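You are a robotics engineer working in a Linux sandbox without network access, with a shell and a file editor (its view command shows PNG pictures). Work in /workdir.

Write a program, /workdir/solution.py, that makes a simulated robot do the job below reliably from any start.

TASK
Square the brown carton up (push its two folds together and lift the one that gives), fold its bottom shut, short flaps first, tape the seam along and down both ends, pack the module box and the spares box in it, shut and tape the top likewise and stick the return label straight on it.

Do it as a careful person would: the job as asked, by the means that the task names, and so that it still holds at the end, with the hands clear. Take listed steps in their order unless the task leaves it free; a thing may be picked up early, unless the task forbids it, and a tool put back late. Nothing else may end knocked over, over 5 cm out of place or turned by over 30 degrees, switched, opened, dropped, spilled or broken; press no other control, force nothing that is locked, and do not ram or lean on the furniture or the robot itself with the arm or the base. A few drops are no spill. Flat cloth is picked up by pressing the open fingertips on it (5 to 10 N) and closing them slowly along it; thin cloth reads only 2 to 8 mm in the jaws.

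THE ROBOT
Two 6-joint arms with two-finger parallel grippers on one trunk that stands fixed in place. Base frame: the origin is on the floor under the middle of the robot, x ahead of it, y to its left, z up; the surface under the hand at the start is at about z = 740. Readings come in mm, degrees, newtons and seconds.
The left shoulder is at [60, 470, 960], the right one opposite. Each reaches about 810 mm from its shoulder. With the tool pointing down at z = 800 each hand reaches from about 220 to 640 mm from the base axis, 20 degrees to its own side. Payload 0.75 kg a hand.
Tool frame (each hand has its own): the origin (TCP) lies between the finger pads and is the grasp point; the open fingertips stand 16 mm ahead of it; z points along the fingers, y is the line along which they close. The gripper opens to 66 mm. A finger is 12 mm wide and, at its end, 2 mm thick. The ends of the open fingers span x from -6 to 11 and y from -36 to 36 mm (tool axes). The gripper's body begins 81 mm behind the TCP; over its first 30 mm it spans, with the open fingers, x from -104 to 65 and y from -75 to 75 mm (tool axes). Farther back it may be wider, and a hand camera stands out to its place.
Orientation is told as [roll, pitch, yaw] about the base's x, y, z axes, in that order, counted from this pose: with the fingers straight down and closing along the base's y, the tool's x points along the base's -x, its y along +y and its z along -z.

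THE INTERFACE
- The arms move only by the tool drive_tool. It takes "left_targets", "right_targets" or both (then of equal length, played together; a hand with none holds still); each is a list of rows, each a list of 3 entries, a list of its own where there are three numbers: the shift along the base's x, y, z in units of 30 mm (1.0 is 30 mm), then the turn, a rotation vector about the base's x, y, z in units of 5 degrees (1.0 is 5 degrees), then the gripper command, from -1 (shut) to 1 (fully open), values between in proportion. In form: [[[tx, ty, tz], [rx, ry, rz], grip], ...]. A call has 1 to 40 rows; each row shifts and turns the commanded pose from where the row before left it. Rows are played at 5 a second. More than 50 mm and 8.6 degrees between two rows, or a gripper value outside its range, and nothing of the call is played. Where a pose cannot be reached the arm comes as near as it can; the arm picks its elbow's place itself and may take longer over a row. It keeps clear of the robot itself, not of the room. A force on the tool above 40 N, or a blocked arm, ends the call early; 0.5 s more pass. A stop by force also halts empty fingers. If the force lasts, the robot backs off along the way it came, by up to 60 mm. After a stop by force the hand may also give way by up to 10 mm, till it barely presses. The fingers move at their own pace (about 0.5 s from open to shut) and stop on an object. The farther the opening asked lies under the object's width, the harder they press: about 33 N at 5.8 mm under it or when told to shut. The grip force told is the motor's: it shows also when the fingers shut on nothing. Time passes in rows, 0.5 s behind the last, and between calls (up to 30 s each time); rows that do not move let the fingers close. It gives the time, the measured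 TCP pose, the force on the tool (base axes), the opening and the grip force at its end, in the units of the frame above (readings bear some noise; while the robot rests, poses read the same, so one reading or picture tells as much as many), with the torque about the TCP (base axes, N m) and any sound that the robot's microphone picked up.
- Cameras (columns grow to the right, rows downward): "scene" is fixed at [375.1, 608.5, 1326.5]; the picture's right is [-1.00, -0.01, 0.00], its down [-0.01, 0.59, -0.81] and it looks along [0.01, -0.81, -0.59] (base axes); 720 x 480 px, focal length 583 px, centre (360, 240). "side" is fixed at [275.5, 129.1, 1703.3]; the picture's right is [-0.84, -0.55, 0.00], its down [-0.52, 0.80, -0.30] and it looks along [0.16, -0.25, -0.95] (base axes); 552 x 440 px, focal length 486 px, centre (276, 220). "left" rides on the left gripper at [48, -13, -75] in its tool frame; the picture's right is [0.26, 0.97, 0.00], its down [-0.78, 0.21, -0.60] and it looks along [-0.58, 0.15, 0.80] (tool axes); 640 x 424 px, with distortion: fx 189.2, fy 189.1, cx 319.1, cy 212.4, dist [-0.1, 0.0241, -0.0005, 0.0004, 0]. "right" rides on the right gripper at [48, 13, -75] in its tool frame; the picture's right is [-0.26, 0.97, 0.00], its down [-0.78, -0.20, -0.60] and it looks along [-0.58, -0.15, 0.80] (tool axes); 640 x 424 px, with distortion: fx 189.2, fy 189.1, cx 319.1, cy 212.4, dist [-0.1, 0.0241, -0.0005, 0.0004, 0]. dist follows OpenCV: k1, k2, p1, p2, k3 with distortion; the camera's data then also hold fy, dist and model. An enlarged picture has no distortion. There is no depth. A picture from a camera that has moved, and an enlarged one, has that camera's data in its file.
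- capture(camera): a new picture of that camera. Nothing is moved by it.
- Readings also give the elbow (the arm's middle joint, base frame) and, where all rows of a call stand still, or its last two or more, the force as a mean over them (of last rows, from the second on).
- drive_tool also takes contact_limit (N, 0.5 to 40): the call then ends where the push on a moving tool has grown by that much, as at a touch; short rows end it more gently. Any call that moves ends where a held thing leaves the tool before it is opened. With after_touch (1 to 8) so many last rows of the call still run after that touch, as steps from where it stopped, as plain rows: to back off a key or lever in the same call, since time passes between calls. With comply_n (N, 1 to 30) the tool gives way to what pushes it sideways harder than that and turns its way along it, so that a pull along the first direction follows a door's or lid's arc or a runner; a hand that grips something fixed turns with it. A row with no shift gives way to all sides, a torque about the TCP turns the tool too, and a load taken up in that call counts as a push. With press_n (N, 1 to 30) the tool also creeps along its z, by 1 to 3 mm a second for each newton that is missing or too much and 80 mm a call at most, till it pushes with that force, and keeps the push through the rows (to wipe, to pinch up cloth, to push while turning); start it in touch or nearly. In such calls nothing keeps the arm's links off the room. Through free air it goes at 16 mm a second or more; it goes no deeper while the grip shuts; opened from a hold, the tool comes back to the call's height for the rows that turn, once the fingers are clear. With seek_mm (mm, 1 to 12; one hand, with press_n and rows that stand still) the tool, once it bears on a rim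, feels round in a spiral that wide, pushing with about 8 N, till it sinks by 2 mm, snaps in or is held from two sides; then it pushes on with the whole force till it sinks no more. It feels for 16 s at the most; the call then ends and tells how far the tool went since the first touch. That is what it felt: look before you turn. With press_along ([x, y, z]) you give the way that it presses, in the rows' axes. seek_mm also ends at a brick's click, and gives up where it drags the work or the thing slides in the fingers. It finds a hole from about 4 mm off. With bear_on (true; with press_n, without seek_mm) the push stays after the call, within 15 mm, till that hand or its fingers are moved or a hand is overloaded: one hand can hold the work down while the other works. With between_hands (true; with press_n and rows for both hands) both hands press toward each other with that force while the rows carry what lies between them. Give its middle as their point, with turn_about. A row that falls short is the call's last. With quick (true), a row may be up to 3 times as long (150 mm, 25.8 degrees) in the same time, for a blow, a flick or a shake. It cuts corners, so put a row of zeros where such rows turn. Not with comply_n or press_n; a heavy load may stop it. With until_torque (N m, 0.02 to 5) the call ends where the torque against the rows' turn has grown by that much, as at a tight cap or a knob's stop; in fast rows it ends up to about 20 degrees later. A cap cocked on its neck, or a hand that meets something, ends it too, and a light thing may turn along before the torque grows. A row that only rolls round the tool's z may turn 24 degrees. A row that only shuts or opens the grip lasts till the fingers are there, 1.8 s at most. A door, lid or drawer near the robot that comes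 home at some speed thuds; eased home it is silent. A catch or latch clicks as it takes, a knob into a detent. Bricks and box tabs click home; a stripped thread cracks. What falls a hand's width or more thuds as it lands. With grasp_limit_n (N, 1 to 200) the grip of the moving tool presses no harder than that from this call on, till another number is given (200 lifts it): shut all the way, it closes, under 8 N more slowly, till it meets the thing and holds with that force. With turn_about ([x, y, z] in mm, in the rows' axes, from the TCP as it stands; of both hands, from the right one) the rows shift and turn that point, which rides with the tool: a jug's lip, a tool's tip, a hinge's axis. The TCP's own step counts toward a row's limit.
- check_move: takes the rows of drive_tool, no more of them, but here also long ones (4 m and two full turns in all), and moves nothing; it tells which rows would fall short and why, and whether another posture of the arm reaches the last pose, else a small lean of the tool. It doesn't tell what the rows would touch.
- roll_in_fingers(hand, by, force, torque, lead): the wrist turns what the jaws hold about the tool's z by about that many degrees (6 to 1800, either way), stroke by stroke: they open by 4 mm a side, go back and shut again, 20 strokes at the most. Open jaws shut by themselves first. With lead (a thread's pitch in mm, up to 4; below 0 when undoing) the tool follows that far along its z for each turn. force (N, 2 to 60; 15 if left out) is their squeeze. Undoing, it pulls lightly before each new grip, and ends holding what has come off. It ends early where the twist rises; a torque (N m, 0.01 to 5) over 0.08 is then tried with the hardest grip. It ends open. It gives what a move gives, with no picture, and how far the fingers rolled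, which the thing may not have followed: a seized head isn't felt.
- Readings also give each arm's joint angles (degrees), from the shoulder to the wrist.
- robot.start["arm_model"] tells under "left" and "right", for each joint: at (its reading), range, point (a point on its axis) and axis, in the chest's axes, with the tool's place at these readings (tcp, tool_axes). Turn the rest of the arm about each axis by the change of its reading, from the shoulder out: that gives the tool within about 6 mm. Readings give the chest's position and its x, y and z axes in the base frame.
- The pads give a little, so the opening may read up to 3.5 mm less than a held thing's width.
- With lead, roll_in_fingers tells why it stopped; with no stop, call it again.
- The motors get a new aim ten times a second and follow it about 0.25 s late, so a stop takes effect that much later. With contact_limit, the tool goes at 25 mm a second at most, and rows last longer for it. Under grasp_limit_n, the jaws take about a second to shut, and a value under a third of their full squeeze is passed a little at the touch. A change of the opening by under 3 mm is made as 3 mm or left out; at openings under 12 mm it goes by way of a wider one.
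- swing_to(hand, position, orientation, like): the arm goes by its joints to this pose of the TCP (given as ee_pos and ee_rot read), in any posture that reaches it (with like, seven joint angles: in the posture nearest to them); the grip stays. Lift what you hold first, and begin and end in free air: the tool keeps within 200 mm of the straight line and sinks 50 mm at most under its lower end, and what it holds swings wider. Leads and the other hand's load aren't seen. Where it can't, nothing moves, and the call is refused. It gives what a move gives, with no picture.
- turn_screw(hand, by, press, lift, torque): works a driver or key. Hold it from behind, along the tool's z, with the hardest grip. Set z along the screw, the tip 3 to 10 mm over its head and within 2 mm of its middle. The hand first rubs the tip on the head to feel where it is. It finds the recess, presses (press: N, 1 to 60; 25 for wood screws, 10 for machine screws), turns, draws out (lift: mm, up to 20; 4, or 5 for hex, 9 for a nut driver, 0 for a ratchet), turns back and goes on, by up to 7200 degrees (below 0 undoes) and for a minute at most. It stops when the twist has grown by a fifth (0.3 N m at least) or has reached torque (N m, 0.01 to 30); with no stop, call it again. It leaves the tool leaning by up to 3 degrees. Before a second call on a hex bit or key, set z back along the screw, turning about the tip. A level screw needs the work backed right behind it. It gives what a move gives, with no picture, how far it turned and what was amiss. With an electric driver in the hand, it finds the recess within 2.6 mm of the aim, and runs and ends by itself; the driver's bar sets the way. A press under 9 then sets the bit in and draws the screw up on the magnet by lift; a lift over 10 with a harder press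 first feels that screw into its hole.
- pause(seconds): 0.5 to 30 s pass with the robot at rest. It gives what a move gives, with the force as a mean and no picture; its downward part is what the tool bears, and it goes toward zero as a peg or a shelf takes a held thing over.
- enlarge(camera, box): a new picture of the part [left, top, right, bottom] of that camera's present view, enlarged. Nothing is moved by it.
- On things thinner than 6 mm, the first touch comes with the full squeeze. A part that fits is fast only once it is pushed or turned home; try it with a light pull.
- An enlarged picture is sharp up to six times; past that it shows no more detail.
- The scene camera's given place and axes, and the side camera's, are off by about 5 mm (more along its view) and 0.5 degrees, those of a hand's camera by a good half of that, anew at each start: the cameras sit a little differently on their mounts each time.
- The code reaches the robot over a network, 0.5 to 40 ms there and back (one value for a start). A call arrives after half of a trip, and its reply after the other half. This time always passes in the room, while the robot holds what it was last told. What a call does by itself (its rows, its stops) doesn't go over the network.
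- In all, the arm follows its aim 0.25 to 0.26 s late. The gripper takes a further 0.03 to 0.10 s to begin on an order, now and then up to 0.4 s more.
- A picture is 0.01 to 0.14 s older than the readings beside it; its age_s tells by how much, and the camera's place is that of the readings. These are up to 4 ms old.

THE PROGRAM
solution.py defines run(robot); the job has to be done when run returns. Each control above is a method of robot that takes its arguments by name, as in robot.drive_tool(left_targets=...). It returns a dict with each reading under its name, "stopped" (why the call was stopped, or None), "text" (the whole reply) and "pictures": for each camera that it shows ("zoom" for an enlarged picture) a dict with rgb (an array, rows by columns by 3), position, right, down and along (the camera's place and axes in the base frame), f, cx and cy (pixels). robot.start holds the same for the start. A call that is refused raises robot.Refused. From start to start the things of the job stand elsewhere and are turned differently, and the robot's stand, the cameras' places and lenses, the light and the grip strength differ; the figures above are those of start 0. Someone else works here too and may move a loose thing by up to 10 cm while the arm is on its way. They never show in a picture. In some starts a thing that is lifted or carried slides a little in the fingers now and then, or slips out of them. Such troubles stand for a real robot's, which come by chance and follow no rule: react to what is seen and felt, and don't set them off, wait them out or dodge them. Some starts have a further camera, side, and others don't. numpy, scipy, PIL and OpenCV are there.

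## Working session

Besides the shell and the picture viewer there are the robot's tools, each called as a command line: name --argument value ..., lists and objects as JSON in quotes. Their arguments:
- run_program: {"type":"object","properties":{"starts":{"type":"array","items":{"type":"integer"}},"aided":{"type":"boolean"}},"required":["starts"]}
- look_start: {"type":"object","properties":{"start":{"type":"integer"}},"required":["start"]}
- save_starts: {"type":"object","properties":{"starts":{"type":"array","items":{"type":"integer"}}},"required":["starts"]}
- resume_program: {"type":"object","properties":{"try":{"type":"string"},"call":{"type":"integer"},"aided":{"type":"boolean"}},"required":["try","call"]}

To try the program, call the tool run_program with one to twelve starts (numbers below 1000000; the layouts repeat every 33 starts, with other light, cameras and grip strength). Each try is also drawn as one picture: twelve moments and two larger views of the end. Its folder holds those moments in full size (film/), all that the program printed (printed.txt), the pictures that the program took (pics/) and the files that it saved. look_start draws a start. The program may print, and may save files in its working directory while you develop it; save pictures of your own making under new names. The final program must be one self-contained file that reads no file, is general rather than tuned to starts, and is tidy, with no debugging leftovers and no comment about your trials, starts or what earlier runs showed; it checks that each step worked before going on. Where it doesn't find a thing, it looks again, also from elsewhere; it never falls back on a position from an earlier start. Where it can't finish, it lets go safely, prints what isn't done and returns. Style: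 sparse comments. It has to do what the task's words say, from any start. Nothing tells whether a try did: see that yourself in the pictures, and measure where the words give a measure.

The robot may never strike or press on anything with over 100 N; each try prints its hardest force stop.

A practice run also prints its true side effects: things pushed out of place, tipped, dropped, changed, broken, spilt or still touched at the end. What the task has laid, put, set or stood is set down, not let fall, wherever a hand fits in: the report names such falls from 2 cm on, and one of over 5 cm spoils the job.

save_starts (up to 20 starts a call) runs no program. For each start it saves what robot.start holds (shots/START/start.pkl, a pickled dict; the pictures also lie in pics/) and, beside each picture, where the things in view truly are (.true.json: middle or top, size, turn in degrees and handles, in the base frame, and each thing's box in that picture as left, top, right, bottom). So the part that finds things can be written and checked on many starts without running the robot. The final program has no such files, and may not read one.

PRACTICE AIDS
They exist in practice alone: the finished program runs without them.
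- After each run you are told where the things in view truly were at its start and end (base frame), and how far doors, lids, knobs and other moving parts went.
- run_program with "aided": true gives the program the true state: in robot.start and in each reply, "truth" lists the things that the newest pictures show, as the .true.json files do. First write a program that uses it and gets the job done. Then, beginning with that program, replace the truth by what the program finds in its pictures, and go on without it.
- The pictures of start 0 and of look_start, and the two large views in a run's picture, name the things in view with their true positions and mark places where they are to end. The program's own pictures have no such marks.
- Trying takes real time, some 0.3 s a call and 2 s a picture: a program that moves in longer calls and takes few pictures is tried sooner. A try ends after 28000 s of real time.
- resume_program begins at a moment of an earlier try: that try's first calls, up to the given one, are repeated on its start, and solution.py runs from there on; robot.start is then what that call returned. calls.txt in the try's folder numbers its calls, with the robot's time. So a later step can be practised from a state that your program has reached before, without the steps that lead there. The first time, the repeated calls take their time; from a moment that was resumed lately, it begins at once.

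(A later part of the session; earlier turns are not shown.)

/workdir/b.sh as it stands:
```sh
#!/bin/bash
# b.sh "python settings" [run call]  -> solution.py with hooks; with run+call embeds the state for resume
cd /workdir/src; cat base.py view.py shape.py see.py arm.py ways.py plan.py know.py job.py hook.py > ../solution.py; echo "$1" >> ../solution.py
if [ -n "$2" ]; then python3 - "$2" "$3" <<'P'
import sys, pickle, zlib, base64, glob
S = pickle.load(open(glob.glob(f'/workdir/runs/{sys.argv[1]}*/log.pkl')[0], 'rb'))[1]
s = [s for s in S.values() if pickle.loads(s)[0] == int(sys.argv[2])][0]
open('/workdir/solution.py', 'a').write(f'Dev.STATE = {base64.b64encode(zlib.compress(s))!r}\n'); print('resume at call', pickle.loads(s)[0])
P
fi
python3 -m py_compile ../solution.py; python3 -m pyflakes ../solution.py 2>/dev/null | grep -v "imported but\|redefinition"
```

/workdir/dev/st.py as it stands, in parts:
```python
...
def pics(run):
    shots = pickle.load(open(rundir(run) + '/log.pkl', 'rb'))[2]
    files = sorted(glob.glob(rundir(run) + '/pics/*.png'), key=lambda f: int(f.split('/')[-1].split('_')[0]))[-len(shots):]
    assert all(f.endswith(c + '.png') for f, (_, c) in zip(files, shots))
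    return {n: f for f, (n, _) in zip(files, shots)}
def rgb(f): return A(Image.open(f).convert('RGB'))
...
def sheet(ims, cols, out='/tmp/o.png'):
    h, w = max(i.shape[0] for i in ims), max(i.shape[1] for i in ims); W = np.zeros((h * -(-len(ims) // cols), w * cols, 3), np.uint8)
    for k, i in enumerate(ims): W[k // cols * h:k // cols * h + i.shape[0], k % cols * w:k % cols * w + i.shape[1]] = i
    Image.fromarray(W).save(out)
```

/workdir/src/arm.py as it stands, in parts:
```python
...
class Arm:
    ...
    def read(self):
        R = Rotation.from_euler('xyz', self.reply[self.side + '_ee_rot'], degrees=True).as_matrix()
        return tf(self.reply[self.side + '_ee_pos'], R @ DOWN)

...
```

run_program --starts '[14,15,17,18,20,21]' --aided true

```text
start 14: the program ran to its end; ended at 886 s after 415 calls; force stops 0; side effects: rc carton front bottom is still touched; picture: runs/115_start14/film.png
truly, at the start (base frame, mm): brown carton middle [497.0, -85.0, 742.0], turned -97.0 degrees; module box middle [405.0, 75.0, 755.0], turned -4.0 degrees; brown carton inside top [455.0, -80.0, 813.0], turned -97.0 degrees; spares box middle [330.0, 221.0, 756.0], turned 124.0 degrees; return label middle [472.0, 193.0, 815.0], turned -95.0 degrees; brown carton front bottom flap middle [413.0, -75.0, 742.0], turned to 0.0 degrees (shut 90.0, open 0.0); brown carton left bottom flap middle [421.0, -45.0, 748.0], turned to 0.0 degrees (shut 90.0, open 0.0); brown carton back bottom flap middle [396.0, -213.0, 751.0], turned to 0.0 degrees (shut 90.0, open 0.0); brown carton right bottom flap middle [396.0, -244.0, 744.0], turned to -0.0 degrees (shut 90.0, open 0.0); brown carton left wall middle [500.0, -55.0, 748.0], turned to 2.0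 degrees (shut 90.0, open 0.0); brown carton back wall middle [479.0, -224.0, 751.0], turned to 178.0 degrees (shut 90.0, open 0.0); brown carton right wall middle [475.0, -254.0, 744.0], turned to 2.0 degrees (shut 90.0, open 0.0); brown carton left top flap middle [580.0, -66.0, 748.0], turned to 0.0 degrees (shut 90.0, open 0.0); brown carton front top flap middle [580.0, -96.0, 742.0], turned to 0.0 degrees (shut 90.0, open 0.0); brown carton back top flap middle [562.0, -235.0, 751.0], turned to 0.0 degrees (shut 90.0, open 0.0); brown carton right top flap middle [554.0, -264.0, 744.0], turned to -0.0 degrees (shut 90.0, open 0.0)
truly, at the end (base frame, mm): brown carton middle [390.0, -231.0, 863.0], turned 31.0 degrees; module box middle [411.0, 328.0, 755.0], turned 0.0 degrees; brown carton inside top [353.0, -168.0, 903.0], turned 31.0 degrees; spares box middle [330.0, 221.0, 756.0], turned 124.0 degrees; return label middle [472.0, 193.0, 815.0], turned -95.0 degrees; brown carton front bottom flap middle [389.0, -229.0, 947.0], turned to -0.8 degrees (shut 90.0, open 0.0); brown carton right bottom flap middle [470.0, -106.0, 941.0], turned to 1.4 degrees (shut 90.0, open 0.0); brown carton back bottom flap middle [378.0, -85.0, 943.0], turned to -1.2 degrees (shut 90.0, open 0.0); brown carton left bottom flap middle [297.0, -208.0, 941.0], turned to 1.4 degrees (shut 90.0, open 0.0); brown carton back wall middle [379.0, -88.0, 859.0], turned to 117.4 degrees (shut 90.0, open 0.0); brown carton right wall middle [472.0, -108.0, 861.0], turned to 62.6 degrees (shut 90.0, open 0.0); brown carton left wall middle [297.0, -211.0, 861.0], turned to 62.6 degrees (shut 90.0, open 0.0); brown carton front top flap middle [391.0, -233.0, 779.0], turned to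 -0.1 degrees (shut 90.0, open 0.0); brown carton right top flap middle [474.0, -110.0, 781.0], turned to -0.0 degrees (shut 90.0, open 0.0); brown carton back top flap middle [381.0, -90.0, 775.0], turned to 0.4 degrees (shut 90.0, open 0.0); brown carton left top flap middle [298.0, -213.0, 781.0], turned to -0.0 degrees (shut 90.0, open 0.0)
truly, parts that move: brown carton front bottom flap turns from 90 (shut) to 0 (open) degrees: 0 at the start, -1.2 to 0 on the way, -0.8 at the end; brown carton left bottom flap turns from 90 (shut) to 0 (open) degrees: 0 at the start, 0 to 14.7 on the way, 1.4 at the end; brown carton back bottom flap turns from 90 (shut) to 0 (open) degrees: 0 at the start, -3.8 to 1.2 on the way, -1.2 at the end; brown carton right bottom flap turns from 90 (shut) to 0 (open) degrees: -0 at the start, -0 to 11.2 on the way, 1.4 at the end; brown carton left wall turns from 90 (shut) to 0 (open) degrees: 2 at the start, 2 to 135 on the way, 62.6 at the end; brown carton back wall turns from 90 (shut) to 0 (open) degrees: 178 at the start, 45 to 178 on the way, 117.4 at the end; brown carton right wall turns from 90 (shut) to 0 (open) degrees: 2 at the start, 2 to 135 on the way, 62.6 at the end; brown carton left top flap turns from 90 (shut) to 0 (open) degrees: 0 at the start, 0 to 0 on the way, -0 at the end
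[154] 3 the short flaps have not gone in
[197] 3 the short flaps have not gone in
[268] 3 the short flaps have not gone in
[339] 3 the short flaps have not gone in
[410] 3 the short flaps have not gone in
Not done 3

start 15: the program ran to its end; ended at 335 s after 209 calls; force stops 0; side effects: none; picture: runs/115_start15/film.png
truly, at the start (base frame, mm): brown carton middle [319.0, -3.0, 742.0], turned -101.0 degrees; module box middle [344.0, 173.0, 755.0], turned 1.0 degrees; brown carton inside top [278.0, 5.0, 813.0], turned -101.0 degrees; spares box middle [273.0, 297.0, 756.0], turned 134.0 degrees; return label middle [503.0, 219.0, 815.0], turned -114.0 degrees; brown carton left wall middle [325.0, 26.0, 748.0], turned to 2.0 degrees (shut 90.0, open 0.0); brown carton left top flap middle [404.0, 11.0, 748.0], turned to 0.0 degrees (shut 90.0, open 0.0); brown carton front top flap middle [402.0, -20.0, 742.0], turned to 0.0 degrees (shut 90.0, open 0.0); brown carton back wall middle [292.0, -141.0, 751.0], turned to 178.0 degrees (shut 90.0, open 0.0); brown carton back top flap middle [374.0, -157.0, 751.0], turned to 0.0 degrees (shut 90.0, open 0.0); guide pin middle [390.0, 460.0, 753.0], turned -87.0 degrees; guide pin middle [450.0, 460.0, 753.0], turned -95.0 degrees; brown carton left bottom flap middle [247.0, 42.0, 748.0], turned to 0.0 degrees (shut 90.0, open 0.0); brown carton front bottom flap middle [237.0, 13.0, 742.0], turned to 0.0 degrees (shut 90.0, open 0.0); power socket middle [325.0, 460.0, 749.0], turned 3.0 degrees; brown carton back bottom flap middle [210.0, -124.0, 751.0], turned to 0.0 degrees (shut 90.0, open 0.0)
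truly, at the end (base frame, mm): brown carton middle [319.0, -3.0, 742.0], turned -101.0 degrees; module box middle [400.0, 300.0, 755.0], turned 68.0 degrees; brown carton inside top [278.0, 5.0, 813.0], turned -101.0 degrees; spares box middle [277.0, 332.0, 756.0], turned 158.0 degrees; return label middle [503.0, 219.0, 815.0], turned -114.0 degrees; brown carton left wall middle [325.0, 26.0, 748.0], turned to 2.0 degrees (shut 90.0, open 0.0); brown carton back wall middle [292.0, -141.0, 751.0], turned to 178.0 degrees (shut 90.0, open 0.0); brown carton right wall middle [286.0, -170.0, 744.0], turned to 2.0 degrees (shut 90.0, open 0.0); brown carton left bottom flap middle [247.0, 42.0, 748.0], turned to 0.0 degrees (shut 90.0, open 0.0); brown carton front bottom flap middle [237.0, 13.0, 742.0], turned to 0.0 degrees (shut 90.0, open 0.0); brown carton back top flap middle [374.0, -157.0, 751.0], turned to 0.0 degrees (shut 90.0, open 0.0); brown carton back bottom flap middle [210.0, -124.0, 751.0], turned to 0.0 degrees (shut 90.0, open 0.0); brown carton left top flap middle [404.0, 11.0, 748.0], turned to 0.0 degrees (shut 90.0, open 0.0); brown carton front top flap middle [402.0, -20.0, 742.0], turned to 0.0 degrees (shut 90.0, open 0.0); blue tape gun middle [377.0, -364.0, 769.0], turned 5.0 degrees; label feeder middle [533.0, 206.0, 777.0], turned -114.0 degrees
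truly, parts that move: brown carton left wall turns from 90 (shut) to 0 (open) degrees: 2 at the start, 2 to 2 on the way, 2 at the end; brown carton left top flap turns from 90 (shut) to 0 (open) degrees: 0 at the start, 0 to 0 on the way, 0 at the end; brown carton front top flap turns from 90 (shut) to 0 (open) degrees: 0 at the start, 0 to 0 on the way, 0 at the end; brown carton back wall turns from 90 (shut) to 0 (open) degrees: 178 at the start, 178 to 178 on the way, 178 at the end; brown carton back top flap turns from 90 (shut) to 0 (open) degrees: 0 at the start, 0 to 0 on the way, 0 at the end; brown carton left bottom flap turns from 90 (shut) to 0 (open) degrees: 0 at the start, 0 to 0 on the way, 0 at the end; brown carton front bottom flap turns from 90 (shut) to 0 (open) degrees: 0 at the start, 0 to 0 on the way, 0 at the end; brown carton back bottom flap turns from 90 (shut) to 0 (open) degrees: 0 at the start, 0 to 0 on the way, 0 at the end
[100] 1 the carton does not stay in one place
[126] 1 the carton does not stay in one place
[152] 1 the carton does not stay in one place
[178] 1 the carton does not stay in one place
[204] 1 the carton does not stay in one place
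Not done 1

start 17: the program ran to its end; ended at 245 s after 67 calls; force stops 0; side effects: none; picture: runs/115_start17/film.png
truly, at the start (base frame, mm): brown carton middle [433.0, 13.0, 742.0], turned -86.0 degrees; module box middle [448.0, 164.0, 755.0], turned -178.0 degrees; brown carton inside top [391.0, 11.0, 813.0], turned -86.0 degrees; spares box middle [479.0, 275.0, 756.0], turned -153.0 degrees; return label middle [582.0, 251.0, 815.0], turned -87.0 degrees; brown carton front bottom flap middle [350.0, 8.0, 742.0], turned to 0.0 degrees (shut 90.0, open 0.0); brown carton left bottom flap middle [352.0, 38.0, 748.0], turned to 0.0 degrees (shut 90.0, open 0.0); brown carton back bottom flap middle [359.0, -132.0, 751.0], turned to 0.0 degrees (shut 90.0, open 0.0); brown carton right bottom flap middle [365.0, -161.0, 744.0], turned to -0.0 degrees (shut 90.0, open 0.0); brown carton left wall middle [431.0, 44.0, 748.0], turned to 2.0 degrees (shut 90.0, open 0.0); brown carton back wall middle [443.0, -126.0, 751.0], turned to 178.0 degrees (shut 90.0, open 0.0); brown carton left top flap middle [511.0, 49.0, 748.0], turned to 0.0 degrees (shut 90.0, open 0.0); brown carton front top flap middle [517.0, 19.0, 742.0], turned to 0.0 degrees (shut 90.0, open 0.0); brown carton back top flap middle [526.0, -121.0, 751.0], turned to 0.0 degrees (shut 90.0, open 0.0); brown carton right top flap middle [524.0, -151.0, 744.0], turned to -0.0 degrees (shut 90.0, open 0.0); power socket middle [375.0, 510.0, 749.0], turned 3.0 degrees
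truly, at the end (base frame, mm): brown carton middle [433.0, 13.0, 742.0], turned -86.0 degrees; module box middle [448.0, 164.0, 755.0], turned -178.0 degrees; brown carton inside top [391.0, 11.0, 813.0], turned -86.0 degrees; spares box middle [479.0, 275.0, 756.0], turned -153.0 degrees; return label middle [582.0, 251.0, 815.0], turned -87.0 degrees; brown carton left bottom flap middle [352.0, 38.0, 748.0], turned to 0.0 degrees (shut 90.0, open 0.0); brown carton back bottom flap middle [359.0, -132.0, 751.0], turned to 0.0 degrees (shut 90.0, open 0.0); brown carton right bottom flap middle [365.0, -161.0, 744.0], turned to -0.0 degrees (shut 90.0, open 0.0); brown carton left wall middle [431.0, 44.0, 748.0], turned to 2.0 degrees (shut 90.0, open 0.0); brown carton front bottom flap middle [350.0, 8.0, 742.0], turned to 0.0 degrees (shut 90.0, open 0.0); brown carton back wall middle [443.0, -126.0, 751.0], turned to 178.0 degrees (shut 90.0, open 0.0); brown carton left top flap middle [511.0, 49.0, 748.0], turned to 0.0 degrees (shut 90.0, open 0.0); blue tape gun middle [428.0, -306.0, 769.0], turned 10.0 degrees; brown carton front top flap middle [517.0, 19.0, 742.0], turned to 0.0 degrees (shut 90.0, open 0.0); brown carton back top flap middle [526.0, -121.0, 751.0], turned to 0.0 degrees (shut 90.0, open 0.0); brown carton right top flap middle [524.0, -151.0, 744.0], turned to -0.0 degrees (shut 90.0, open 0.0)
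truly, parts that move: brown carton front bottom flap turns from 90 (shut) to 0 (open) degrees: 0 at the start, 0 to 0 on the way, 0 at the end; brown carton left bottom flap turns from 90 (shut) to 0 (open) degrees: 0 at the start, 0 to 0 on the way, 0 at the end; brown carton back bottom flap turns from 90 (shut) to 0 (open) degrees: 0 at the start, 0 to 0 on the way, 0 at the end; brown carton right bottom flap turns from 90 (shut) to 0 (open) degrees: -0 at the start, -0 to -0 on the way, -0 at the end; brown carton left wall turns from 90 (shut) to 0 (open) degrees: 2 at the start, 2 to 2 on the way, 2 at the end; brown carton back wall turns from 90 (shut) to 0 (open) degrees: 178 at the start, 178 to 178 on the way, 178 at the end; brown carton left top flap turns from 90 (shut) to 0 (open) degrees: 0 at the start, 0 to 0 on the way, 0 at the end; brown carton front top flap turns from 90 (shut) to 0 (open) degrees: 0 at the start, 0 to 0 on the way, 0 at the end
[26] 1 there is no room to square the carton up
[35] 1 there is no room to square the carton up
[44] 1 there is no room to square the carton up
[53] 1 there is no room to square the carton up
[62] 1 there is no room to square the carton up
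Not done 1

start 18: the program ran to its end; ended at 1596 s after 841 calls; force stops 0; side effects: none; picture: runs/115_start18/film.png
truly, at the start (base frame, mm): brown carton middle [281.0, -21.0, 742.0], turned -75.0 degrees; module box middle [514.0, 71.0, 755.0], turned -102.0 degrees; brown carton inside top [240.0, -32.0, 813.0], turned -75.0 degrees; spares box middle [283.0, 253.0, 756.0], turned 134.0 degrees; return label middle [413.0, 285.0, 815.0], turned -74.0 degrees; label feeder middle [445.0, 294.0, 777.0], turned -74.0 degrees; brown carton left wall middle [274.0, 8.0, 748.0], turned to 2.0 degrees (shut 90.0, open 0.0); brown carton left top flap middle [351.0, 28.0, 748.0], turned to 0.0 degrees (shut 90.0, open 0.0); brown carton left bottom flap middle [196.0, -12.0, 748.0], turned to 0.0 degrees (shut 90.0, open 0.0); brown carton front top flap middle [362.0, 0.0, 742.0], turned to 0.0 degrees (shut 90.0, open 0.0); brown carton front bottom flap middle [200.0, -42.0, 742.0], turned to 0.0 degrees (shut 90.0, open 0.0); brown carton back wall middle [316.0, -156.0, 751.0], turned to 178.0 degrees (shut 90.0, open 0.0); guide pin middle [390.0, 510.0, 753.0], turned -87.0 degrees; guide pin middle [450.0, 510.0, 753.0], turned -95.0 degrees; brown carton back top flap middle [397.0, -135.0, 751.0], turned to 0.0 degrees (shut 90.0, open 0.0); brown carton back bottom flap middle [235.0, -178.0, 751.0], turned to 0.0 degrees (shut 90.0, open 0.0)
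truly, at the end (base frame, mm): brown carton middle [433.0, -126.0, 790.0], turned -45.0 degrees; module box middle [383.0, -177.0, 762.0], turned -45.0 degrees; brown carton inside top [382.0, -177.0, 748.0], turned -45.0 degrees; spares box middle [385.0, -179.0, 793.0], turned 135.0 degrees; return label middle [359.0, -201.0, 840.0], turned -134.0 degrees; brown carton left top flap middle [336.0, -131.0, 834.0], turned to 89.9 degrees (shut 90.0, open 0.0); brown carton back top flap middle [358.0, -204.0, 838.0], turned to 90.2 degrees (shut 90.0, open 0.0); brown carton front top flap middle [408.0, -152.0, 838.0], turned to 90.2 degrees (shut 90.0, open 0.0); brown carton left wall middle [311.0, -106.0, 790.0], turned to 89.3 degrees (shut 90.0, open 0.0); brown carton back wall middle [333.0, -229.0, 790.0], turned to 90.7 degrees (shut 90.0, open 0.0); brown carton right top flap middle [430.0, -225.0, 834.0], turned to 89.9 degrees (shut 90.0, open 0.0); brown carton left bottom flap middle [336.0, -131.0, 745.0], turned to 89.7 degrees (shut 90.0, open 0.0); brown carton right wall middle [455.0, -250.0, 790.0], turned to 89.3 degrees (shut 90.0, open 0.0); brown carton back bottom flap middle [358.0, -204.0, 742.0], turned to 90.0 degrees (shut 90.0, open 0.0); brown carton front bottom flap middle [408.0, -152.0, 742.0], turned to 90.0 degrees (shut 90.0, open 0.0); brown carton right bottom flap middle [430.0, -225.0, 745.0], turned to 89.7 degrees (shut 90.0, open 0.0)
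truly, parts that move: brown carton left wall turns from 90 (shut) to 0 (open) degrees: 2 at the start, 2 to 135 on the way, 89.3 at the end; brown carton left top flap turns from 90 (shut) to 0 (open) degrees: 0 at the start, 0 to 109.1 on the way, 89.9 at the end; brown carton left bottom flap turns from 90 (shut) to 0 (open) degrees: 0 at the start, 0 to 112.5 on the way, 89.7 at the end; brown carton front top flap turns from 90 (shut) to 0 (open) degrees: 0 at the start, -57.1 to 90.4 on the way, 90.2 at the end; brown carton front bottom flap turns from 90 (shut) to 0 (open) degrees: 0 at the start, 0 to 90.4 on the way, 90 at the end; brown carton back wall turns from 90 (shut) to 0 (open) degrees: 178 at the start, 45 to 178 on the way, 90.7 at the end; brown carton back top flap turns from 90 (shut) to 0 (open) degrees: 0 at the start, -58.6 to 90.4 on the way, 90.2 at the end; brown carton back bottom flap turns from 90 (shut) to 0 (open) degrees: 0 at the start, 0 to 90.4 on the way, 90 at the end
[305] 6 the module box has moved
[516] 8 the fingers do not get down round the tape gun
[568] 8 stopped in row 5 (right hand): the held thing left the tool; the commanded pose is now the measured one
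[654] 8 stopped in row 35 (right hand): the arm was blocked; the commanded pose is now the measured one
[777] 10 swing_to was refused: it found no way there; nothing moved

start 20: the program ran to its end; ended at 864 s after 483 calls; force stops 0; side effects: none; picture: runs/115_start20/film.png
truly, at the start (base frame, mm): brown carton middle [402.0, -32.0, 742.0], turned -115.0 degrees; module box middle [347.0, 155.0, 755.0], turned -180.0 degrees; brown carton inside top [364.0, -14.0, 813.0], turned -115.0 degrees; spares box middle [354.0, 368.0, 756.0], turned 65.0 degrees; return label middle [487.0, 223.0, 815.0], turned -104.0 degrees; brown carton left bottom flap middle [343.0, 29.0, 748.0], turned to 0.0 degrees (shut 90.0, open 0.0); brown carton left wall middle [415.0, -5.0, 748.0], turned to 2.0 degrees (shut 90.0, open 0.0); brown carton front bottom flap middle [326.0, 4.0, 742.0], turned to 0.0 degrees (shut 90.0, open 0.0); brown carton back bottom flap middle [266.0, -123.0, 751.0], turned to 0.0 degrees (shut 90.0, open 0.0); brown carton back wall middle [342.0, -159.0, 751.0], turned to 178.0 degrees (shut 90.0, open 0.0); label feeder middle [518.0, 215.0, 777.0], turned -104.0 degrees; brown carton left top flap middle [487.0, -40.0, 748.0], turned to 0.0 degrees (shut 90.0, open 0.0); brown carton front top flap middle [478.0, -68.0, 742.0], turned to 0.0 degrees (shut 90.0, open 0.0); brown carton back top flap middle [417.0, -195.0, 751.0], turned to 0.0 degrees (shut 90.0, open 0.0); guide pin middle [390.0, 460.0, 753.0], turned -87.0 degrees; power socket middle [325.0, 460.0, 749.0], turned 3.0 degrees
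truly, at the end (base frame, mm): brown carton middle [432.0, -128.0, 790.0], turned -46.0 degrees; module box middle [244.0, 62.0, 755.0], turned -112.0 degrees; brown carton inside top [380.0, -178.0, 748.0], turned -46.0 degrees; spares box middle [354.0, 368.0, 756.0], turned 65.0 degrees; return label middle [487.0, 223.0, 815.0], turned -104.0 degrees; brown carton left top flap middle [309.0, -104.0, 870.0], turned to 0.0 degrees (shut 90.0, open 0.0); brown carton left wall middle [309.0, -104.0, 790.0], turned to 90.7 degrees (shut 90.0, open 0.0); brown carton left bottom flap middle [333.0, -130.0, 746.0], turned to 89.9 degrees (shut 90.0, open 0.0); brown carton front top flap middle [444.0, -117.0, 870.0], turned to -26.5 degrees (shut 90.0, open 0.0); brown carton front bottom flap middle [406.0, -153.0, 742.0], turned to 90.2 degrees (shut 90.0, open 0.0); brown carton back bottom flap middle [353.0, -202.0, 742.0], turned to 90.2 degrees (shut 90.0, open 0.0); brown carton back wall middle [327.0, -226.0, 790.0], turned to 89.3 degrees (shut 90.0, open 0.0); brown carton back top flap middle [315.0, -237.0, 870.0], turned to -27.3 degrees (shut 90.0, open 0.0); label feeder middle [518.0, 215.0, 777.0], turned -104.0 degrees; brown carton right top flap middle [450.0, -251.0, 870.0], turned to 0.2 degrees (shut 90.0, open 0.0); brown carton right wall middle [450.0, -251.0, 790.0], turned to 90.7 degrees (shut 90.0, open 0.0)
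truly, parts that move: brown carton left bottom flap turns from 90 (shut) to 0 (open) degrees: 0 at the start, 0 to 105.2 on the way, 89.9 at the end; brown carton left wall turns from 90 (shut) to 0 (open) degrees: 2 at the start, 2 to 135 on the way, 90.7 at the end; brown carton front bottom flap turns from 90 (shut) to 0 (open) degrees: 0 at the start, 0 to 90.4 on the way, 90.2 at the end; brown carton back bottom flap turns from 90 (shut) to 0 (open) degrees: 0 at the start, 0 to 90.4 on the way, 90.2 at the end; brown carton back wall turns from 90 (shut) to 0 (open) degrees: 178 at the start, 45 to 178 on the way, 89.3 at the end; brown carton left top flap turns from 90 (shut) to 0 (open) degrees: 0 at the start, 0 to 0 on the way, 0 at the end; brown carton front top flap turns from 90 (shut) to 0 (open) degrees: 0 at the start, -56.8 to 7.5 on the way, -26.5 at the end; brown carton back top flap turns from 90 (shut) to 0 (open) degrees: 0 at the start, -58.4 to 2.1 on the way, -27.3 at the end
[105] 1 stopped in row 4 (left hand): the arm was blocked (hand on something outside); the commanded pose is now the m
[372] 6 an arm fell short of its goal
[399] 6 an arm fell short of its goal
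[425] 6 an arm fell short of its goal
[451] 6 an arm fell short of its goal
[478] 6 an arm fell short of its goal
Not done 6

start 21: the program ran to its end; ended at 1262 s after 718 calls; force stops 0; side effects: none; picture: runs/115_start21/film.png
truly, at the start (base frame, mm): brown carton middle [523.0, -113.0, 742.0], turned -110.0 degrees; module box middle [356.0, 95.0, 755.0], turned -20.0 degrees; brown carton inside top [484.0, -98.0, 813.0], turned -110.0 degrees; spares box middle [437.0, 275.0, 756.0], turned 75.0 degrees; return label middle [541.0, 191.0, 815.0], turned -102.0 degrees; brown carton back bottom flap middle [396.0, -215.0, 751.0], turned to 0.0 degrees (shut 90.0, open 0.0); brown carton front bottom flap middle [445.0, -84.0, 742.0], turned to 0.0 degrees (shut 90.0, open 0.0); brown carton left bottom flap middle [459.0, -57.0, 748.0], turned to 0.0 degrees (shut 90.0, open 0.0); brown carton back wall middle [475.0, -244.0, 751.0], turned to 178.0 degrees (shut 90.0, open 0.0); brown carton left wall middle [534.0, -85.0, 748.0], turned to 2.0 degrees (shut 90.0, open 0.0); brown carton right wall middle [464.0, -272.0, 744.0], turned to 2.0 degrees (shut 90.0, open 0.0); label feeder middle [574.0, 184.0, 777.0], turned -102.0 degrees; brown carton back top flap middle [553.0, -273.0, 751.0], turned to 0.0 degrees (shut 90.0, open 0.0); brown carton left top flap middle [609.0, -112.0, 748.0], turned to 0.0 degrees (shut 90.0, open 0.0); brown carton front top flap middle [602.0, -142.0, 742.0], turned to 0.0 degrees (shut 90.0, open 0.0); power socket middle [375.0, 410.0, 749.0], turned 3.0 degrees
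truly, at the end (base frame, mm): brown carton middle [469.0, -126.0, 790.0], turned -46.0 degrees; module box middle [421.0, -177.0, 762.0], turned -46.0 degrees; brown carton inside top [418.0, -176.0, 748.0], turned -46.0 degrees; spares box middle [419.0, -176.0, 793.0], turned 134.0 degrees; return label middle [394.0, -199.0, 840.0], turned -137.0 degrees; brown carton left top flap middle [373.0, -129.0, 834.0], turned to 89.9 degrees (shut 90.0, open 0.0); brown carton back top flap middle [393.0, -202.0, 838.0], turned to 90.2 degrees (shut 90.0, open 0.0); brown carton front top flap middle [444.0, -151.0, 838.0], turned to 90.2 degrees (shut 90.0, open 0.0); brown carton left wall middle [348.0, -103.0, 790.0], turned to 89.1 degrees (shut 90.0, open 0.0); brown carton back wall middle [367.0, -227.0, 790.0], turned to 90.9 degrees (shut 90.0, open 0.0); brown carton right top flap middle [464.0, -225.0, 834.0], turned to 89.9 degrees (shut 90.0, open 0.0); brown carton left bottom flap middle [373.0, -129.0, 745.0], turned to 89.7 degrees (shut 90.0, open 0.0); brown carton right wall middle [489.0, -250.0, 790.0], turned to 89.1 degrees (shut 90.0, open 0.0); brown carton back bottom flap middle [393.0, -202.0, 742.0], turned to 90.0 degrees (shut 90.0, open 0.0); brown carton front bottom flap middle [444.0, -151.0, 742.0], turned to 90.0 degrees (shut 90.0, open 0.0); blue tape gun middle [451.0, -419.0, 769.0], turned -9.0 degrees
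truly, parts that move: brown carton back bottom flap turns from 90 (shut) to 0 (open) degrees: 0 at the start, 0 to 90.4 on the way, 90 at the end; brown carton front bottom flap turns from 90 (shut) to 0 (open) degrees: 0 at the start, -0.1 to 90.4 on the way, 90 at the end; brown carton left bottom flap turns from 90 (shut) to 0 (open) degrees: 0 at the start, 0 to 112.7 on the way, 89.7 at the end; brown carton back wall turns from 90 (shut) to 0 (open) degrees: 178 at the start, 45 to 178 on the way, 90.9 at the end; brown carton left wall turns from 90 (shut) to 0 (open) degrees: 2 at the start, 2 to 135 on the way, 89.1 at the end; brown carton right wall turns from 90 (shut) to 0 (open) degrees: 2 at the start, 2 to 135 on the way, 89.1 at the end; brown carton back top flap turns from 90 (shut) to 0 (open) degrees: 0 at the start, -58.8 to 90.4 on the way, 90.2 at the end; brown carton left top flap turns from 90 (shut) to 0 (open) degrees: 0 at the start, -1.6 to 109.1 on the way, 89.9 at the end
[104] 1 stopped in row 4 (left hand): the arm was blocked (hand on something outside); the commanded pose is now the m
[387] 6 the module box has moved
```

```bash
cd /workdir; ./S 6
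```

```text
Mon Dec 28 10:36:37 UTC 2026
== 115_start18 0@0 1@26 2@83 3@106 4@222 5@256 6@288 7@375 8@437 9@749 10@773 11@841 
[305] TROUBLE the module box has moved <lambda>:1937 pack:1849 park:1472 carry:1454 grasp:1412 confirm:1363
[516] TROUBLE the fingers do not get down round the tape gun seal:1754 take_gun:1702 grasp:1415
[568] TROUBLE stopped in row 5 (right hand): the held thing left the tool; the commanded pose is now the measured seal:1755 g:2086 tape:1716 enter:867 travel:882 go:801 check:816
[654] TROUBLE stopped in row 35 (right hand): the arm was blocked; the commanded pose is now the measured one seal:1756 put_back:1442 enter:867 travel:882 go:801 check:816
[777] TROUBLE swing_to was refused: it found no way there; nothing moved stick:1901 lay_label:1884 approach:1373 enter:865 travel:879 hop:834 call:1976 call:774
[799] HELD label m0.63 [-0 0.5 0.7] [1.3 -0 -1.2] err [2 -2 3] yaw 0 tilt 31 vs 31
[841] SEE label [359 -204 -134] m0.92 s100 err [0 -3 -0] z840 t0
== 115_start21 0@0 1@26 2@174 3@199 4@312 5@339 6@371 7@460 8@524 9@642 10@667 11@718 
[104] TROUBLE stopped in row 4 (left hand): the arm was blocked (hand on something outside); the commanded pose is square_up:1522 push_folds:1554 go:801 check:816
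[387] TROUBLE the module box has moved <lambda>:1937 pack:1849 park:1472 carry:1454 grasp:1412 confirm:1363
[677] HELD label m0.41 [0 0 0] [0 0 0] err [2 0 4] yaw 0 tilt 32 vs 36
[718] SEE label [393 -196 -136] m0.95 s96 err [-1 3 1] z840 t0
== 115_start14 0@0 1@26 2@113 3@136 
[154] TROUBLE the short flaps have not gone in seal:1751 g:2086 fold_short_flaps:1625
[197] TROUBLE the short flaps have not gone in seal:1751 g:2086 fold_short_flaps:1625
[268] TROUBLE the short flaps have not gone in seal:1751 g:2086 fold_short_flaps:1625
[339] TROUBLE the short flaps have not gone in seal:1751 g:2086 fold_short_flaps:1625
[410] TROUBLE the short flaps have not gone in seal:1751 g:2086 fold_short_flaps:1625
== 115_start20 0@0 1@26 2@158 3@183 4@297 5@323 6@355 
[105] TROUBLE stopped in row 4 (left hand): the arm was blocked (hand on something outside); the commanded pose is square_up:1522 push_folds:1554 go:801 check:816
[372] TROUBLE an arm fell short of its goal <lambda>:1937 pack:1850 carry:1454 grasp:1413 move:827 go:801 check:822
[399] TROUBLE an arm fell short of its goal <lambda>:1937 pack:1850 carry:1454 grasp:1413 move:827 go:801 check:822
[425] TROUBLE an arm fell short of its goal <lambda>:1937 pack:1850 carry:1454 grasp:1413 move:827 go:801 check:822
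[451] TROUBLE an arm fell short of its goal <lambda>:1937 pack:1850 carry:1454 grasp:1413 move:827 go:801 check:822
[478] TROUBLE an arm fell short of its goal <lambda>:1937 pack:1850 carry:1454 grasp:1413 move:827 go:801 check:822
== 115_start15 0@0 1@26 
[100] TROUBLE the carton does not stay in one place square_up:1515 make_room:1506 drag:1485 approach:1381
[126] TROUBLE the carton does not stay in one place square_up:1515 make_room:1506 drag:1485 approach:1381
[152] TROUBLE the carton does not stay in one place square_up:1515 make_room:1506 drag:1485 approach:1381
[178] TROUBLE the carton does not stay in one place square_up:1515 make_room:1506 drag:1485 approach:1381
[204] TROUBLE the carton does not stay in one place square_up:1515 make_room:1506 drag:1485 approach:1381
== 115_start17 0@0 1@26 
[26] TROUBLE there is no room to square the carton up square_up:1515 make_room:1507
[35] TROUBLE there is no room to square the carton up square_up:1515 make_room:1507
[44] TROUBLE there is no room to square the carton up square_up:1515 make_room:1507
[53] TROUBLE there is no room to square the carton up square_up:1515 make_room:1507
[62] TROUBLE there is no room to square the carton up square_up:1515 make_room:1507
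```

```bash
cd /workdir; W=170 ./L 115_start14 78 160
```

```text
[78] touch_:1532 l [376 8 768] e[0 -2 0] F[-5 6 4] | r [370 -354 761] e[-2 0 -1] F[-8 0 3]
[79] touch_:1532 l [375 11 765] e[-1 1 -3] 1d F[8 -6 -7] | r [371 -354 762] e[0 0 0] F[0 0 -6]
[80] touch_:1532 l [376 10 766] e[0 0 -2] F[7 -7 -8]
[83] SEE carton flat [400 -101 -91] m0.88 s108 err [-3 1 0] z740 a2 up1.00
[84] touch_:1534 l [377 8 747] e[1 -1 2] F[-6 7 6] | r [373 -354 745] e[1 0 0] F[-5 -1 4]
[85] touch_:1535 l [377 8 745] e[1 -1 2] F[-5 5 6]
[86] touch_:1535 l [377 8 744] e[1 -1 2] F[-5 5 6]
[87] touch_:1535 l [377 7 743] e[2 -2 2] F[-4 7 5]
[88] touch_:1535 l [378 7 743] e[2 -2 4] 1d F[-3 3 5]
[89] touch_:1536 l [378 9 741] e[2 0 -2] F[7 -8 -2]
[90] touch_:1537 r [374 -355 743] e[2 0 0] 1d F[-4 -1 4]
[91] touch_:1537 r [374 -354 742] e[2 0 0] 1d F[-4 0 5]
[92] touch_:1537 r [374 -354 740] e[2 0 0] 1d F[-3 -1 4]
[93] touch_:1537 r [374 -354 740] e[2 0 1] 1d F[-7 -2 10]
[94] touch_:1537 r [374 -354 740] e[2 0 2] 1d F[-9 -4 15]
[95] touch_:1538 r [374 -345 747] e[2 0 0] F[-2 0 -6]
[96] touch_:1539 r [372 -345 747] e[0 0 0] F[6 1 -8]
[97] touch_:1540 r [370 -334 747] e[-2 0 0] 1d F[-3 -1 0]
[98] push_f:1549 l [378 11 741] e[2 2 -1] 1d F[1 6 1] | r [370 -330 748] e[-2 4 1] 1d F[-5 -8 0]
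[99] push_f:1551 r [369 -320 799] e[-3 2 0] 1d F[2 -9 -5]
[100] push_f:1554 l [379 13 741] e[3 4 -2] 1d F[2 9 1] | r [370 -315 802] e[-2 7 2] 1d F[7 -8 -5]
[101] lift_f:1563 l [378 12 741] e[2 3 -1] F[2 6 1] | r [368 -296 833] e[-4 8 2] 1d F[7 -4 -4]
[102] lift_f:1564 l [380 14 740] e[4 5 -2] 1d F[3 4 0] | r [374 -178 884] e[0 3 -1] F[-8 -11 9]
[103] lift_f:1565 r [374 -178 883] e[1 4 -1] F[-4 -7 21]
[104] lift_f:1566 l [382 115 932] e[5 5 0] 1d F[1 -2 -5]
[105] lift_f:1567 r [382 -101 844] e[7 -7 0] 1d F[-9 -13 26]
[106] lift_f:1571 r [377 -134 870] e[3 0 -2] 1d F[8 5 1]
[107] lift_f:1572 r [374 -197 886] e[0 2 -1] 1d F[9 4 -5]
[108] lift_f:1573 r [374 -197 897] e[0 1 -2] F[1 1 -7]
[109] lift_f:1574 r [373 -247 957] e[0 1 -1] F[-1 1 -7]
[110] review:1356 l [338 1 1011] e[2 0 0] F[-3 6 -1] | r [315 -197 1012] e[1 1 1] F[2 1 -4]
[113] SEE carton lying [387 -93 -92 83 0 0 0 0] m0.92 s186 err [-4 2 0 0 0 0 0 0] z740 a84 up1.00 of [186, 13, 10, 20, 186, 18]
[113] STEP 2 standing it on end
[114] stand:1580 r [315 -196 1014] e[1 2 3] 1d F[3 2 -1] o
[115] stand:1581 l [349 52 986] e[2 1 0] 1d F[7 -10 -1] | r [252 -104 966] e[-1 2 -1] 1d F[1 -9 1] o
[118] SEE carton lying [387 -93 -92 83 0 0 0 0] m0.91 s130 err [-4 1 0 0 0 0 0 0] z740 a84 up1.00
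[119] stand:1581 r [253 -103 967] e[0 3 0] 1d F[1 0 0] o
[120] stand:1582 r [260 -104 905] e[0 2 0] F[0 2 4] o
[121] stand:1583 r [260 -107 903] e[0 0 -2] F[-1 2 2] o
[122] stand:1583 r [261 -107 905] e[0 -1 0] F[0 0 -6] o
[125] SEE carton lying [387 -93 -92 83 0 0 0 0] m0.88 s142 err [-4 1 0 0 0 0 0 0] z740 a84 up1.00
[126] stand:1585 r [376 -111 905] e[0 -1 1] F[-2 -8 4] o
[127] pinch:1794 r [377 -111 905] e[1 -1 1] F[-2 -7 2] w2.6
[128] stand:1588 r [465 -137 909] e[-2 -2 2] 1d F[-10 -8 -2] w2.6
[129] stand:1590 r [465 -136 893] e[-2 -2 1] 1d F[-5 -4 3] w2.6
[130] stand:1591 r [465 -136 893] e[-2 -2 1] 1d F[2 2 1] w23.6
[131] stand:1592 r [465 -136 998] e[-2 -2 1] 1d F[-14 -13 -6] w23.6
[132] stand:1594 r [312 -258 1058] e[-2 1 0] F[5 4 3] w23.6
[133] stand:1594 l [351 -66 1060] e[1 2 2] F[-8 15 -8]
[136] SEE carton inverted [405 -175 -47 84 2 0 1 4] m0.91 s246 err [-3 2 0 1 2 0 0 4] z859 up-1.000
[136] STEP 3 shutting and taping its bottom
[136] MARK fold_short_flaps
[137] fold_s:1611 l [352 -67 1060] e[2 1 2] F[-7 15 -6] | r [312 -257 1058] e[-2 1 0] F[6 5 4] o
[138] fold_s:1612 l [296 -112 1026] e[2 0 0] 1d F[-1 4 0] | r [458 -238 1008] e[-1 1 1] F[-8 -5 -3] o
[141] SEE carton inverted [405 -174 -47 83 -1 -1 5 7] m0.80 s187 err [-3 3 0 0 -1 -1 4 7] z859 up-1.000
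[142] fold_s:1612 l [296 -112 1025] e[1 -1 -1] F[3 -10 3] | r [459 -237 1007] e[-1 0 0] F[-12 -7 -5] o
[145] SEE carton inverted [405 -174 -47 83 -1 -1 5 7] m0.79 s179 err [-3 3 0 0 -1 -1 4 6] z859 up-1.000
[146] fold_s:1614 l [296 -111 959] e[1 1 3] 1d F[1 -2 4] | r [460 -237 957] e[0 0 0] F[2 1 3] o
[147] fold_s:1617 l [304 -121 962] e[0 0 3] 1d F[-6 16 -3] | r [452 -229 956] e[0 0 -3] F[10 6 -1] o
[148] fold_s:1618 l [315 -133 964] e[1 -1 6] 1d F[-6 18 -1] | r [440 -216 955] e[-3 2 -3] F[16 6 2] o
[149] fold_s:1619 l [330 -152 904] e[-2 0 6] F[2 -9 0] | r [411 -188 890] e[-2 -1 -3] 1d F[1 2 4] o
[150] fold_s:1621 r [402 -184 889] e[4 -3 1] 1d F[13 8 4] o
[151] fold_s:1622 l [295 -112 1000] e[1 -1 -1] F[5 -18 1] | r [399 -183 889] e[1 -2 1] 1d F[8 5 11] o
[154] SEE carton inverted [405 -174 -47 89 -1 100 5 100] m0.18 s9 LOST err [12 -4 -85 48 -1 99 9 99] z859 up-1.000
[154] TROUBLE the short flaps have not gone in seal:1751 g:2086 fold_short_flaps:1625
[157] MARK let_go
[158] let_go:1926 l [296 -111 1052] e[1 1 2] 1d F[-5 18 -8]
[159] let_go:1926 r [398 -184 937] e[-1 -1 -2] F[2 1 -7] o
[160] review:1356 r [309 -256 1051] e[-1 0 0] F[6 3 5] o
```

```bash
cd /workdir; ./b.sh "Dev.tries = 1; Dev.last=3; Dev.watch=('fold_short_flaps',); Dev.instead=lambda job: job.fold_short_flaps()" 115_start14 136
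```

```text
resume at call 136
```

resume_program --try "runs/115_start14" --call 136 --aided true

```text
start 14: the program ran to its end; ended at 281 s after 27 calls; force stops 0; side effects: rc carton right bottom is still touched; rc carton left bottom is still touched; picture: runs/116_start14/film.png
truly, at the start (base frame, mm): brown carton middle [497.0, -85.0, 742.0], turned -97.0 degrees; module box middle [405.0, 75.0, 755.0], turned -4.0 degrees; brown carton inside top [455.0, -80.0, 813.0], turned -97.0 degrees; spares box middle [330.0, 221.0, 756.0], turned 124.0 degrees; return label middle [472.0, 193.0, 815.0], turned -95.0 degrees; brown carton front bottom flap middle [413.0, -75.0, 742.0], turned to 0.0 degrees (shut 90.0, open 0.0); brown carton left bottom flap middle [421.0, -45.0, 748.0], turned to 0.0 degrees (shut 90.0, open 0.0); brown carton back bottom flap middle [396.0, -213.0, 751.0], turned to 0.0 degrees (shut 90.0, open 0.0); brown carton right bottom flap middle [396.0, -244.0, 744.0], turned to -0.0 degrees (shut 90.0, open 0.0); brown carton left wall middle [500.0, -55.0, 748.0], turned to 2.0 degrees (shut 90.0, open 0.0); brown carton back wall middle [479.0, -224.0, 751.0], turned to 178.0 degrees (shut 90.0, open 0.0); brown carton right wall middle [475.0, -254.0, 744.0], turned to 2.0 degrees (shut 90.0, open 0.0); brown carton left top flap middle [580.0, -66.0, 748.0], turned to 0.0 degrees (shut 90.0, open 0.0); brown carton front top flap middle [580.0, -96.0, 742.0], turned to 0.0 degrees (shut 90.0, open 0.0); brown carton back top flap middle [562.0, -235.0, 751.0], turned to 0.0 degrees (shut 90.0, open 0.0); brown carton right top flap middle [554.0, -264.0, 744.0], turned to -0.0 degrees (shut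 90.0, open 0.0)
truly, at the end (base frame, mm): brown carton middle [346.0, -228.0, 859.0], turned -43.0 degrees; module box middle [411.0, 328.0, 755.0], turned 0.0 degrees; brown carton inside top [395.0, -176.0, 901.0], turned -43.0 degrees; spares box middle [330.0, 221.0, 756.0], turned 124.0 degrees; return label middle [472.0, 193.0, 815.0], turned -95.0 degrees; brown carton right bottom flap middle [448.0, -223.0, 892.0], turned to 108.5 degrees (shut 90.0, open 0.0); brown carton left bottom flap middle [348.0, -133.0, 897.0], turned to 100.5 degrees (shut 90.0, open 0.0); brown carton front bottom flap middle [346.0, -228.0, 943.0], turned to 0.0 degrees (shut 90.0, open 0.0); brown carton back bottom flap middle [448.0, -128.0, 943.0], turned to 1.2 degrees (shut 90.0, open 0.0); brown carton back wall middle [449.0, -127.0, 859.0], turned to 92.3 degrees (shut 90.0, open 0.0); brown carton right wall middle [472.0, -247.0, 859.0], turned to 87.7 degrees (shut 90.0, open 0.0); brown carton left wall middle [323.0, -108.0, 859.0], turned to 87.7 degrees (shut 90.0, open 0.0); brown carton front top flap middle [347.0, -227.0, 775.0], turned to 1.3 degrees (shut 90.0, open 0.0); brown carton back top flap middle [449.0, -127.0, 775.0], turned to -0.0 degrees (shut 90.0, open 0.0); brown carton right top flap middle [472.0, -247.0, 779.0], turned to -0.0 degrees (shut 90.0, open 0.0); brown carton left top flap middle [323.0, -108.0, 779.0], turned to -0.0 degrees (shut 90.0, open 0.0)
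truly, parts that move: brown carton front bottom flap turns from 90 (shut) to 0 (open) degrees: 0 at the start, 0 to 0 on the way, 0 at the end; brown carton left bottom flap turns from 90 (shut) to 0 (open) degrees: 0 at the start, 0 to 105.7 on the way, 100.5 at the end; brown carton back bottom flap turns from 90 (shut) to 0 (open) degrees: 0 at the start, 0 to 1.2 on the way, 1.2 at the end; brown carton right bottom flap turns from 90 (shut) to 0 (open) degrees: -0 at the start, -0 to 108.5 on the way, 108.5 at the end; brown carton left wall turns from 90 (shut) to 0 (open) degrees: 2 at the start, 2 to 135 on the way, 87.7 at the end; brown carton back wall turns from 90 (shut) to 0 (open) degrees: 178 at the start, 45 to 178 on the way, 92.3 at the end; brown carton right wall turns from 90 (shut) to 0 (open) degrees: 2 at the start, 2 to 135 on the way, 87.7 at the end; brown carton left top flap turns from 90 (shut) to 0 (open) degrees: 0 at the start, 0 to 0 on the way, -0 at the end
```

```bash
cd /workdir; W=170 ./L 116 144 165; cat > /tmp/t.py <<'E'
exec(open('/workdir/dev/st.py').read())
P = pics('116'); ks = [k for k in sorted(P) if 'scene' in P[k] and k > 145][:8]
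print(ks); sheet([cv2.convertScaleAbs(rgb(P[k]), alpha=1.5)[100:420, 250:700] for k in ks], 4)
E
python3 /tmp/t.py
```

```text
[144] fold_s:1612 l [296 -111 1024] e[1 0 -3] 1d F[3 -7 1] | r [459 -238 1007] e[-1 -1 0] F[-12 -7 -5] o
[145]  true [408 -177 859] yaw-47 rise0 a83
[148] SEE carton inverted [405 -174 -47 83 -1 -1 5 7] m0.80 s189 err [-3 3 0 0 -1 -1 4 6] z859 up-1.000
[149] fold_s:1614 l [294 -111 961] e[-1 0 5] F[0 -1 4] | r [460 -238 957] e[0 -1 0] F[2 2 4] o
[150]  true [408 -177 859] yaw-47 rise0 a83
[151] fold_s:1617 l [303 -122 963] e[-1 -1 4] F[-4 16 -3] | r [451 -229 956] e[-1 0 -3] F[14 9 1] o
[152]  true [408 -177 859] yaw-47 rise0 a83
[153] fold_s:1618 l [313 -133 962] e[-1 -1 4] 1d F[-6 16 1] | r [441 -218 956] e[-1 1 -2] 1d F[15 6 1] o
[154]  true [400 -177 859] yaw-43 rise0 a87 rb11 lb14
[155] fold_s:1619 l [334 -149 895] e[2 3 -3] 1d F[6 -17 2] | r [410 -185 891] e[-2 2 -2] F[2 2 7] o
[156]  true [400 -176 859] yaw-43 rise0 a87 rb105 lb105
[157] fold_s:1621 r [398 -182 886] e[1 -1 -2] F[10 7 2] o
[158]  true [399 -177 859] yaw-43 rise0 a88 rb107 lb106
[159] fold_s:1622 l [295 -112 1000] e[1 -1 -1] F[6 -18 2] | r [397 -183 885] e[-1 -2 -3] F[9 6 5] o
[160]  true [397 -178 859] yaw-43 rise0 a88 rb108 lb100
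[163] SEE carton inverted [394 -174 -43 88 0 105 6 100] m0.84 s161 err [-3 3 0 0 0 -3 5 0] z859 up-1.000
[148, 150, 152, 154, 156, 158, 160, 163]
```

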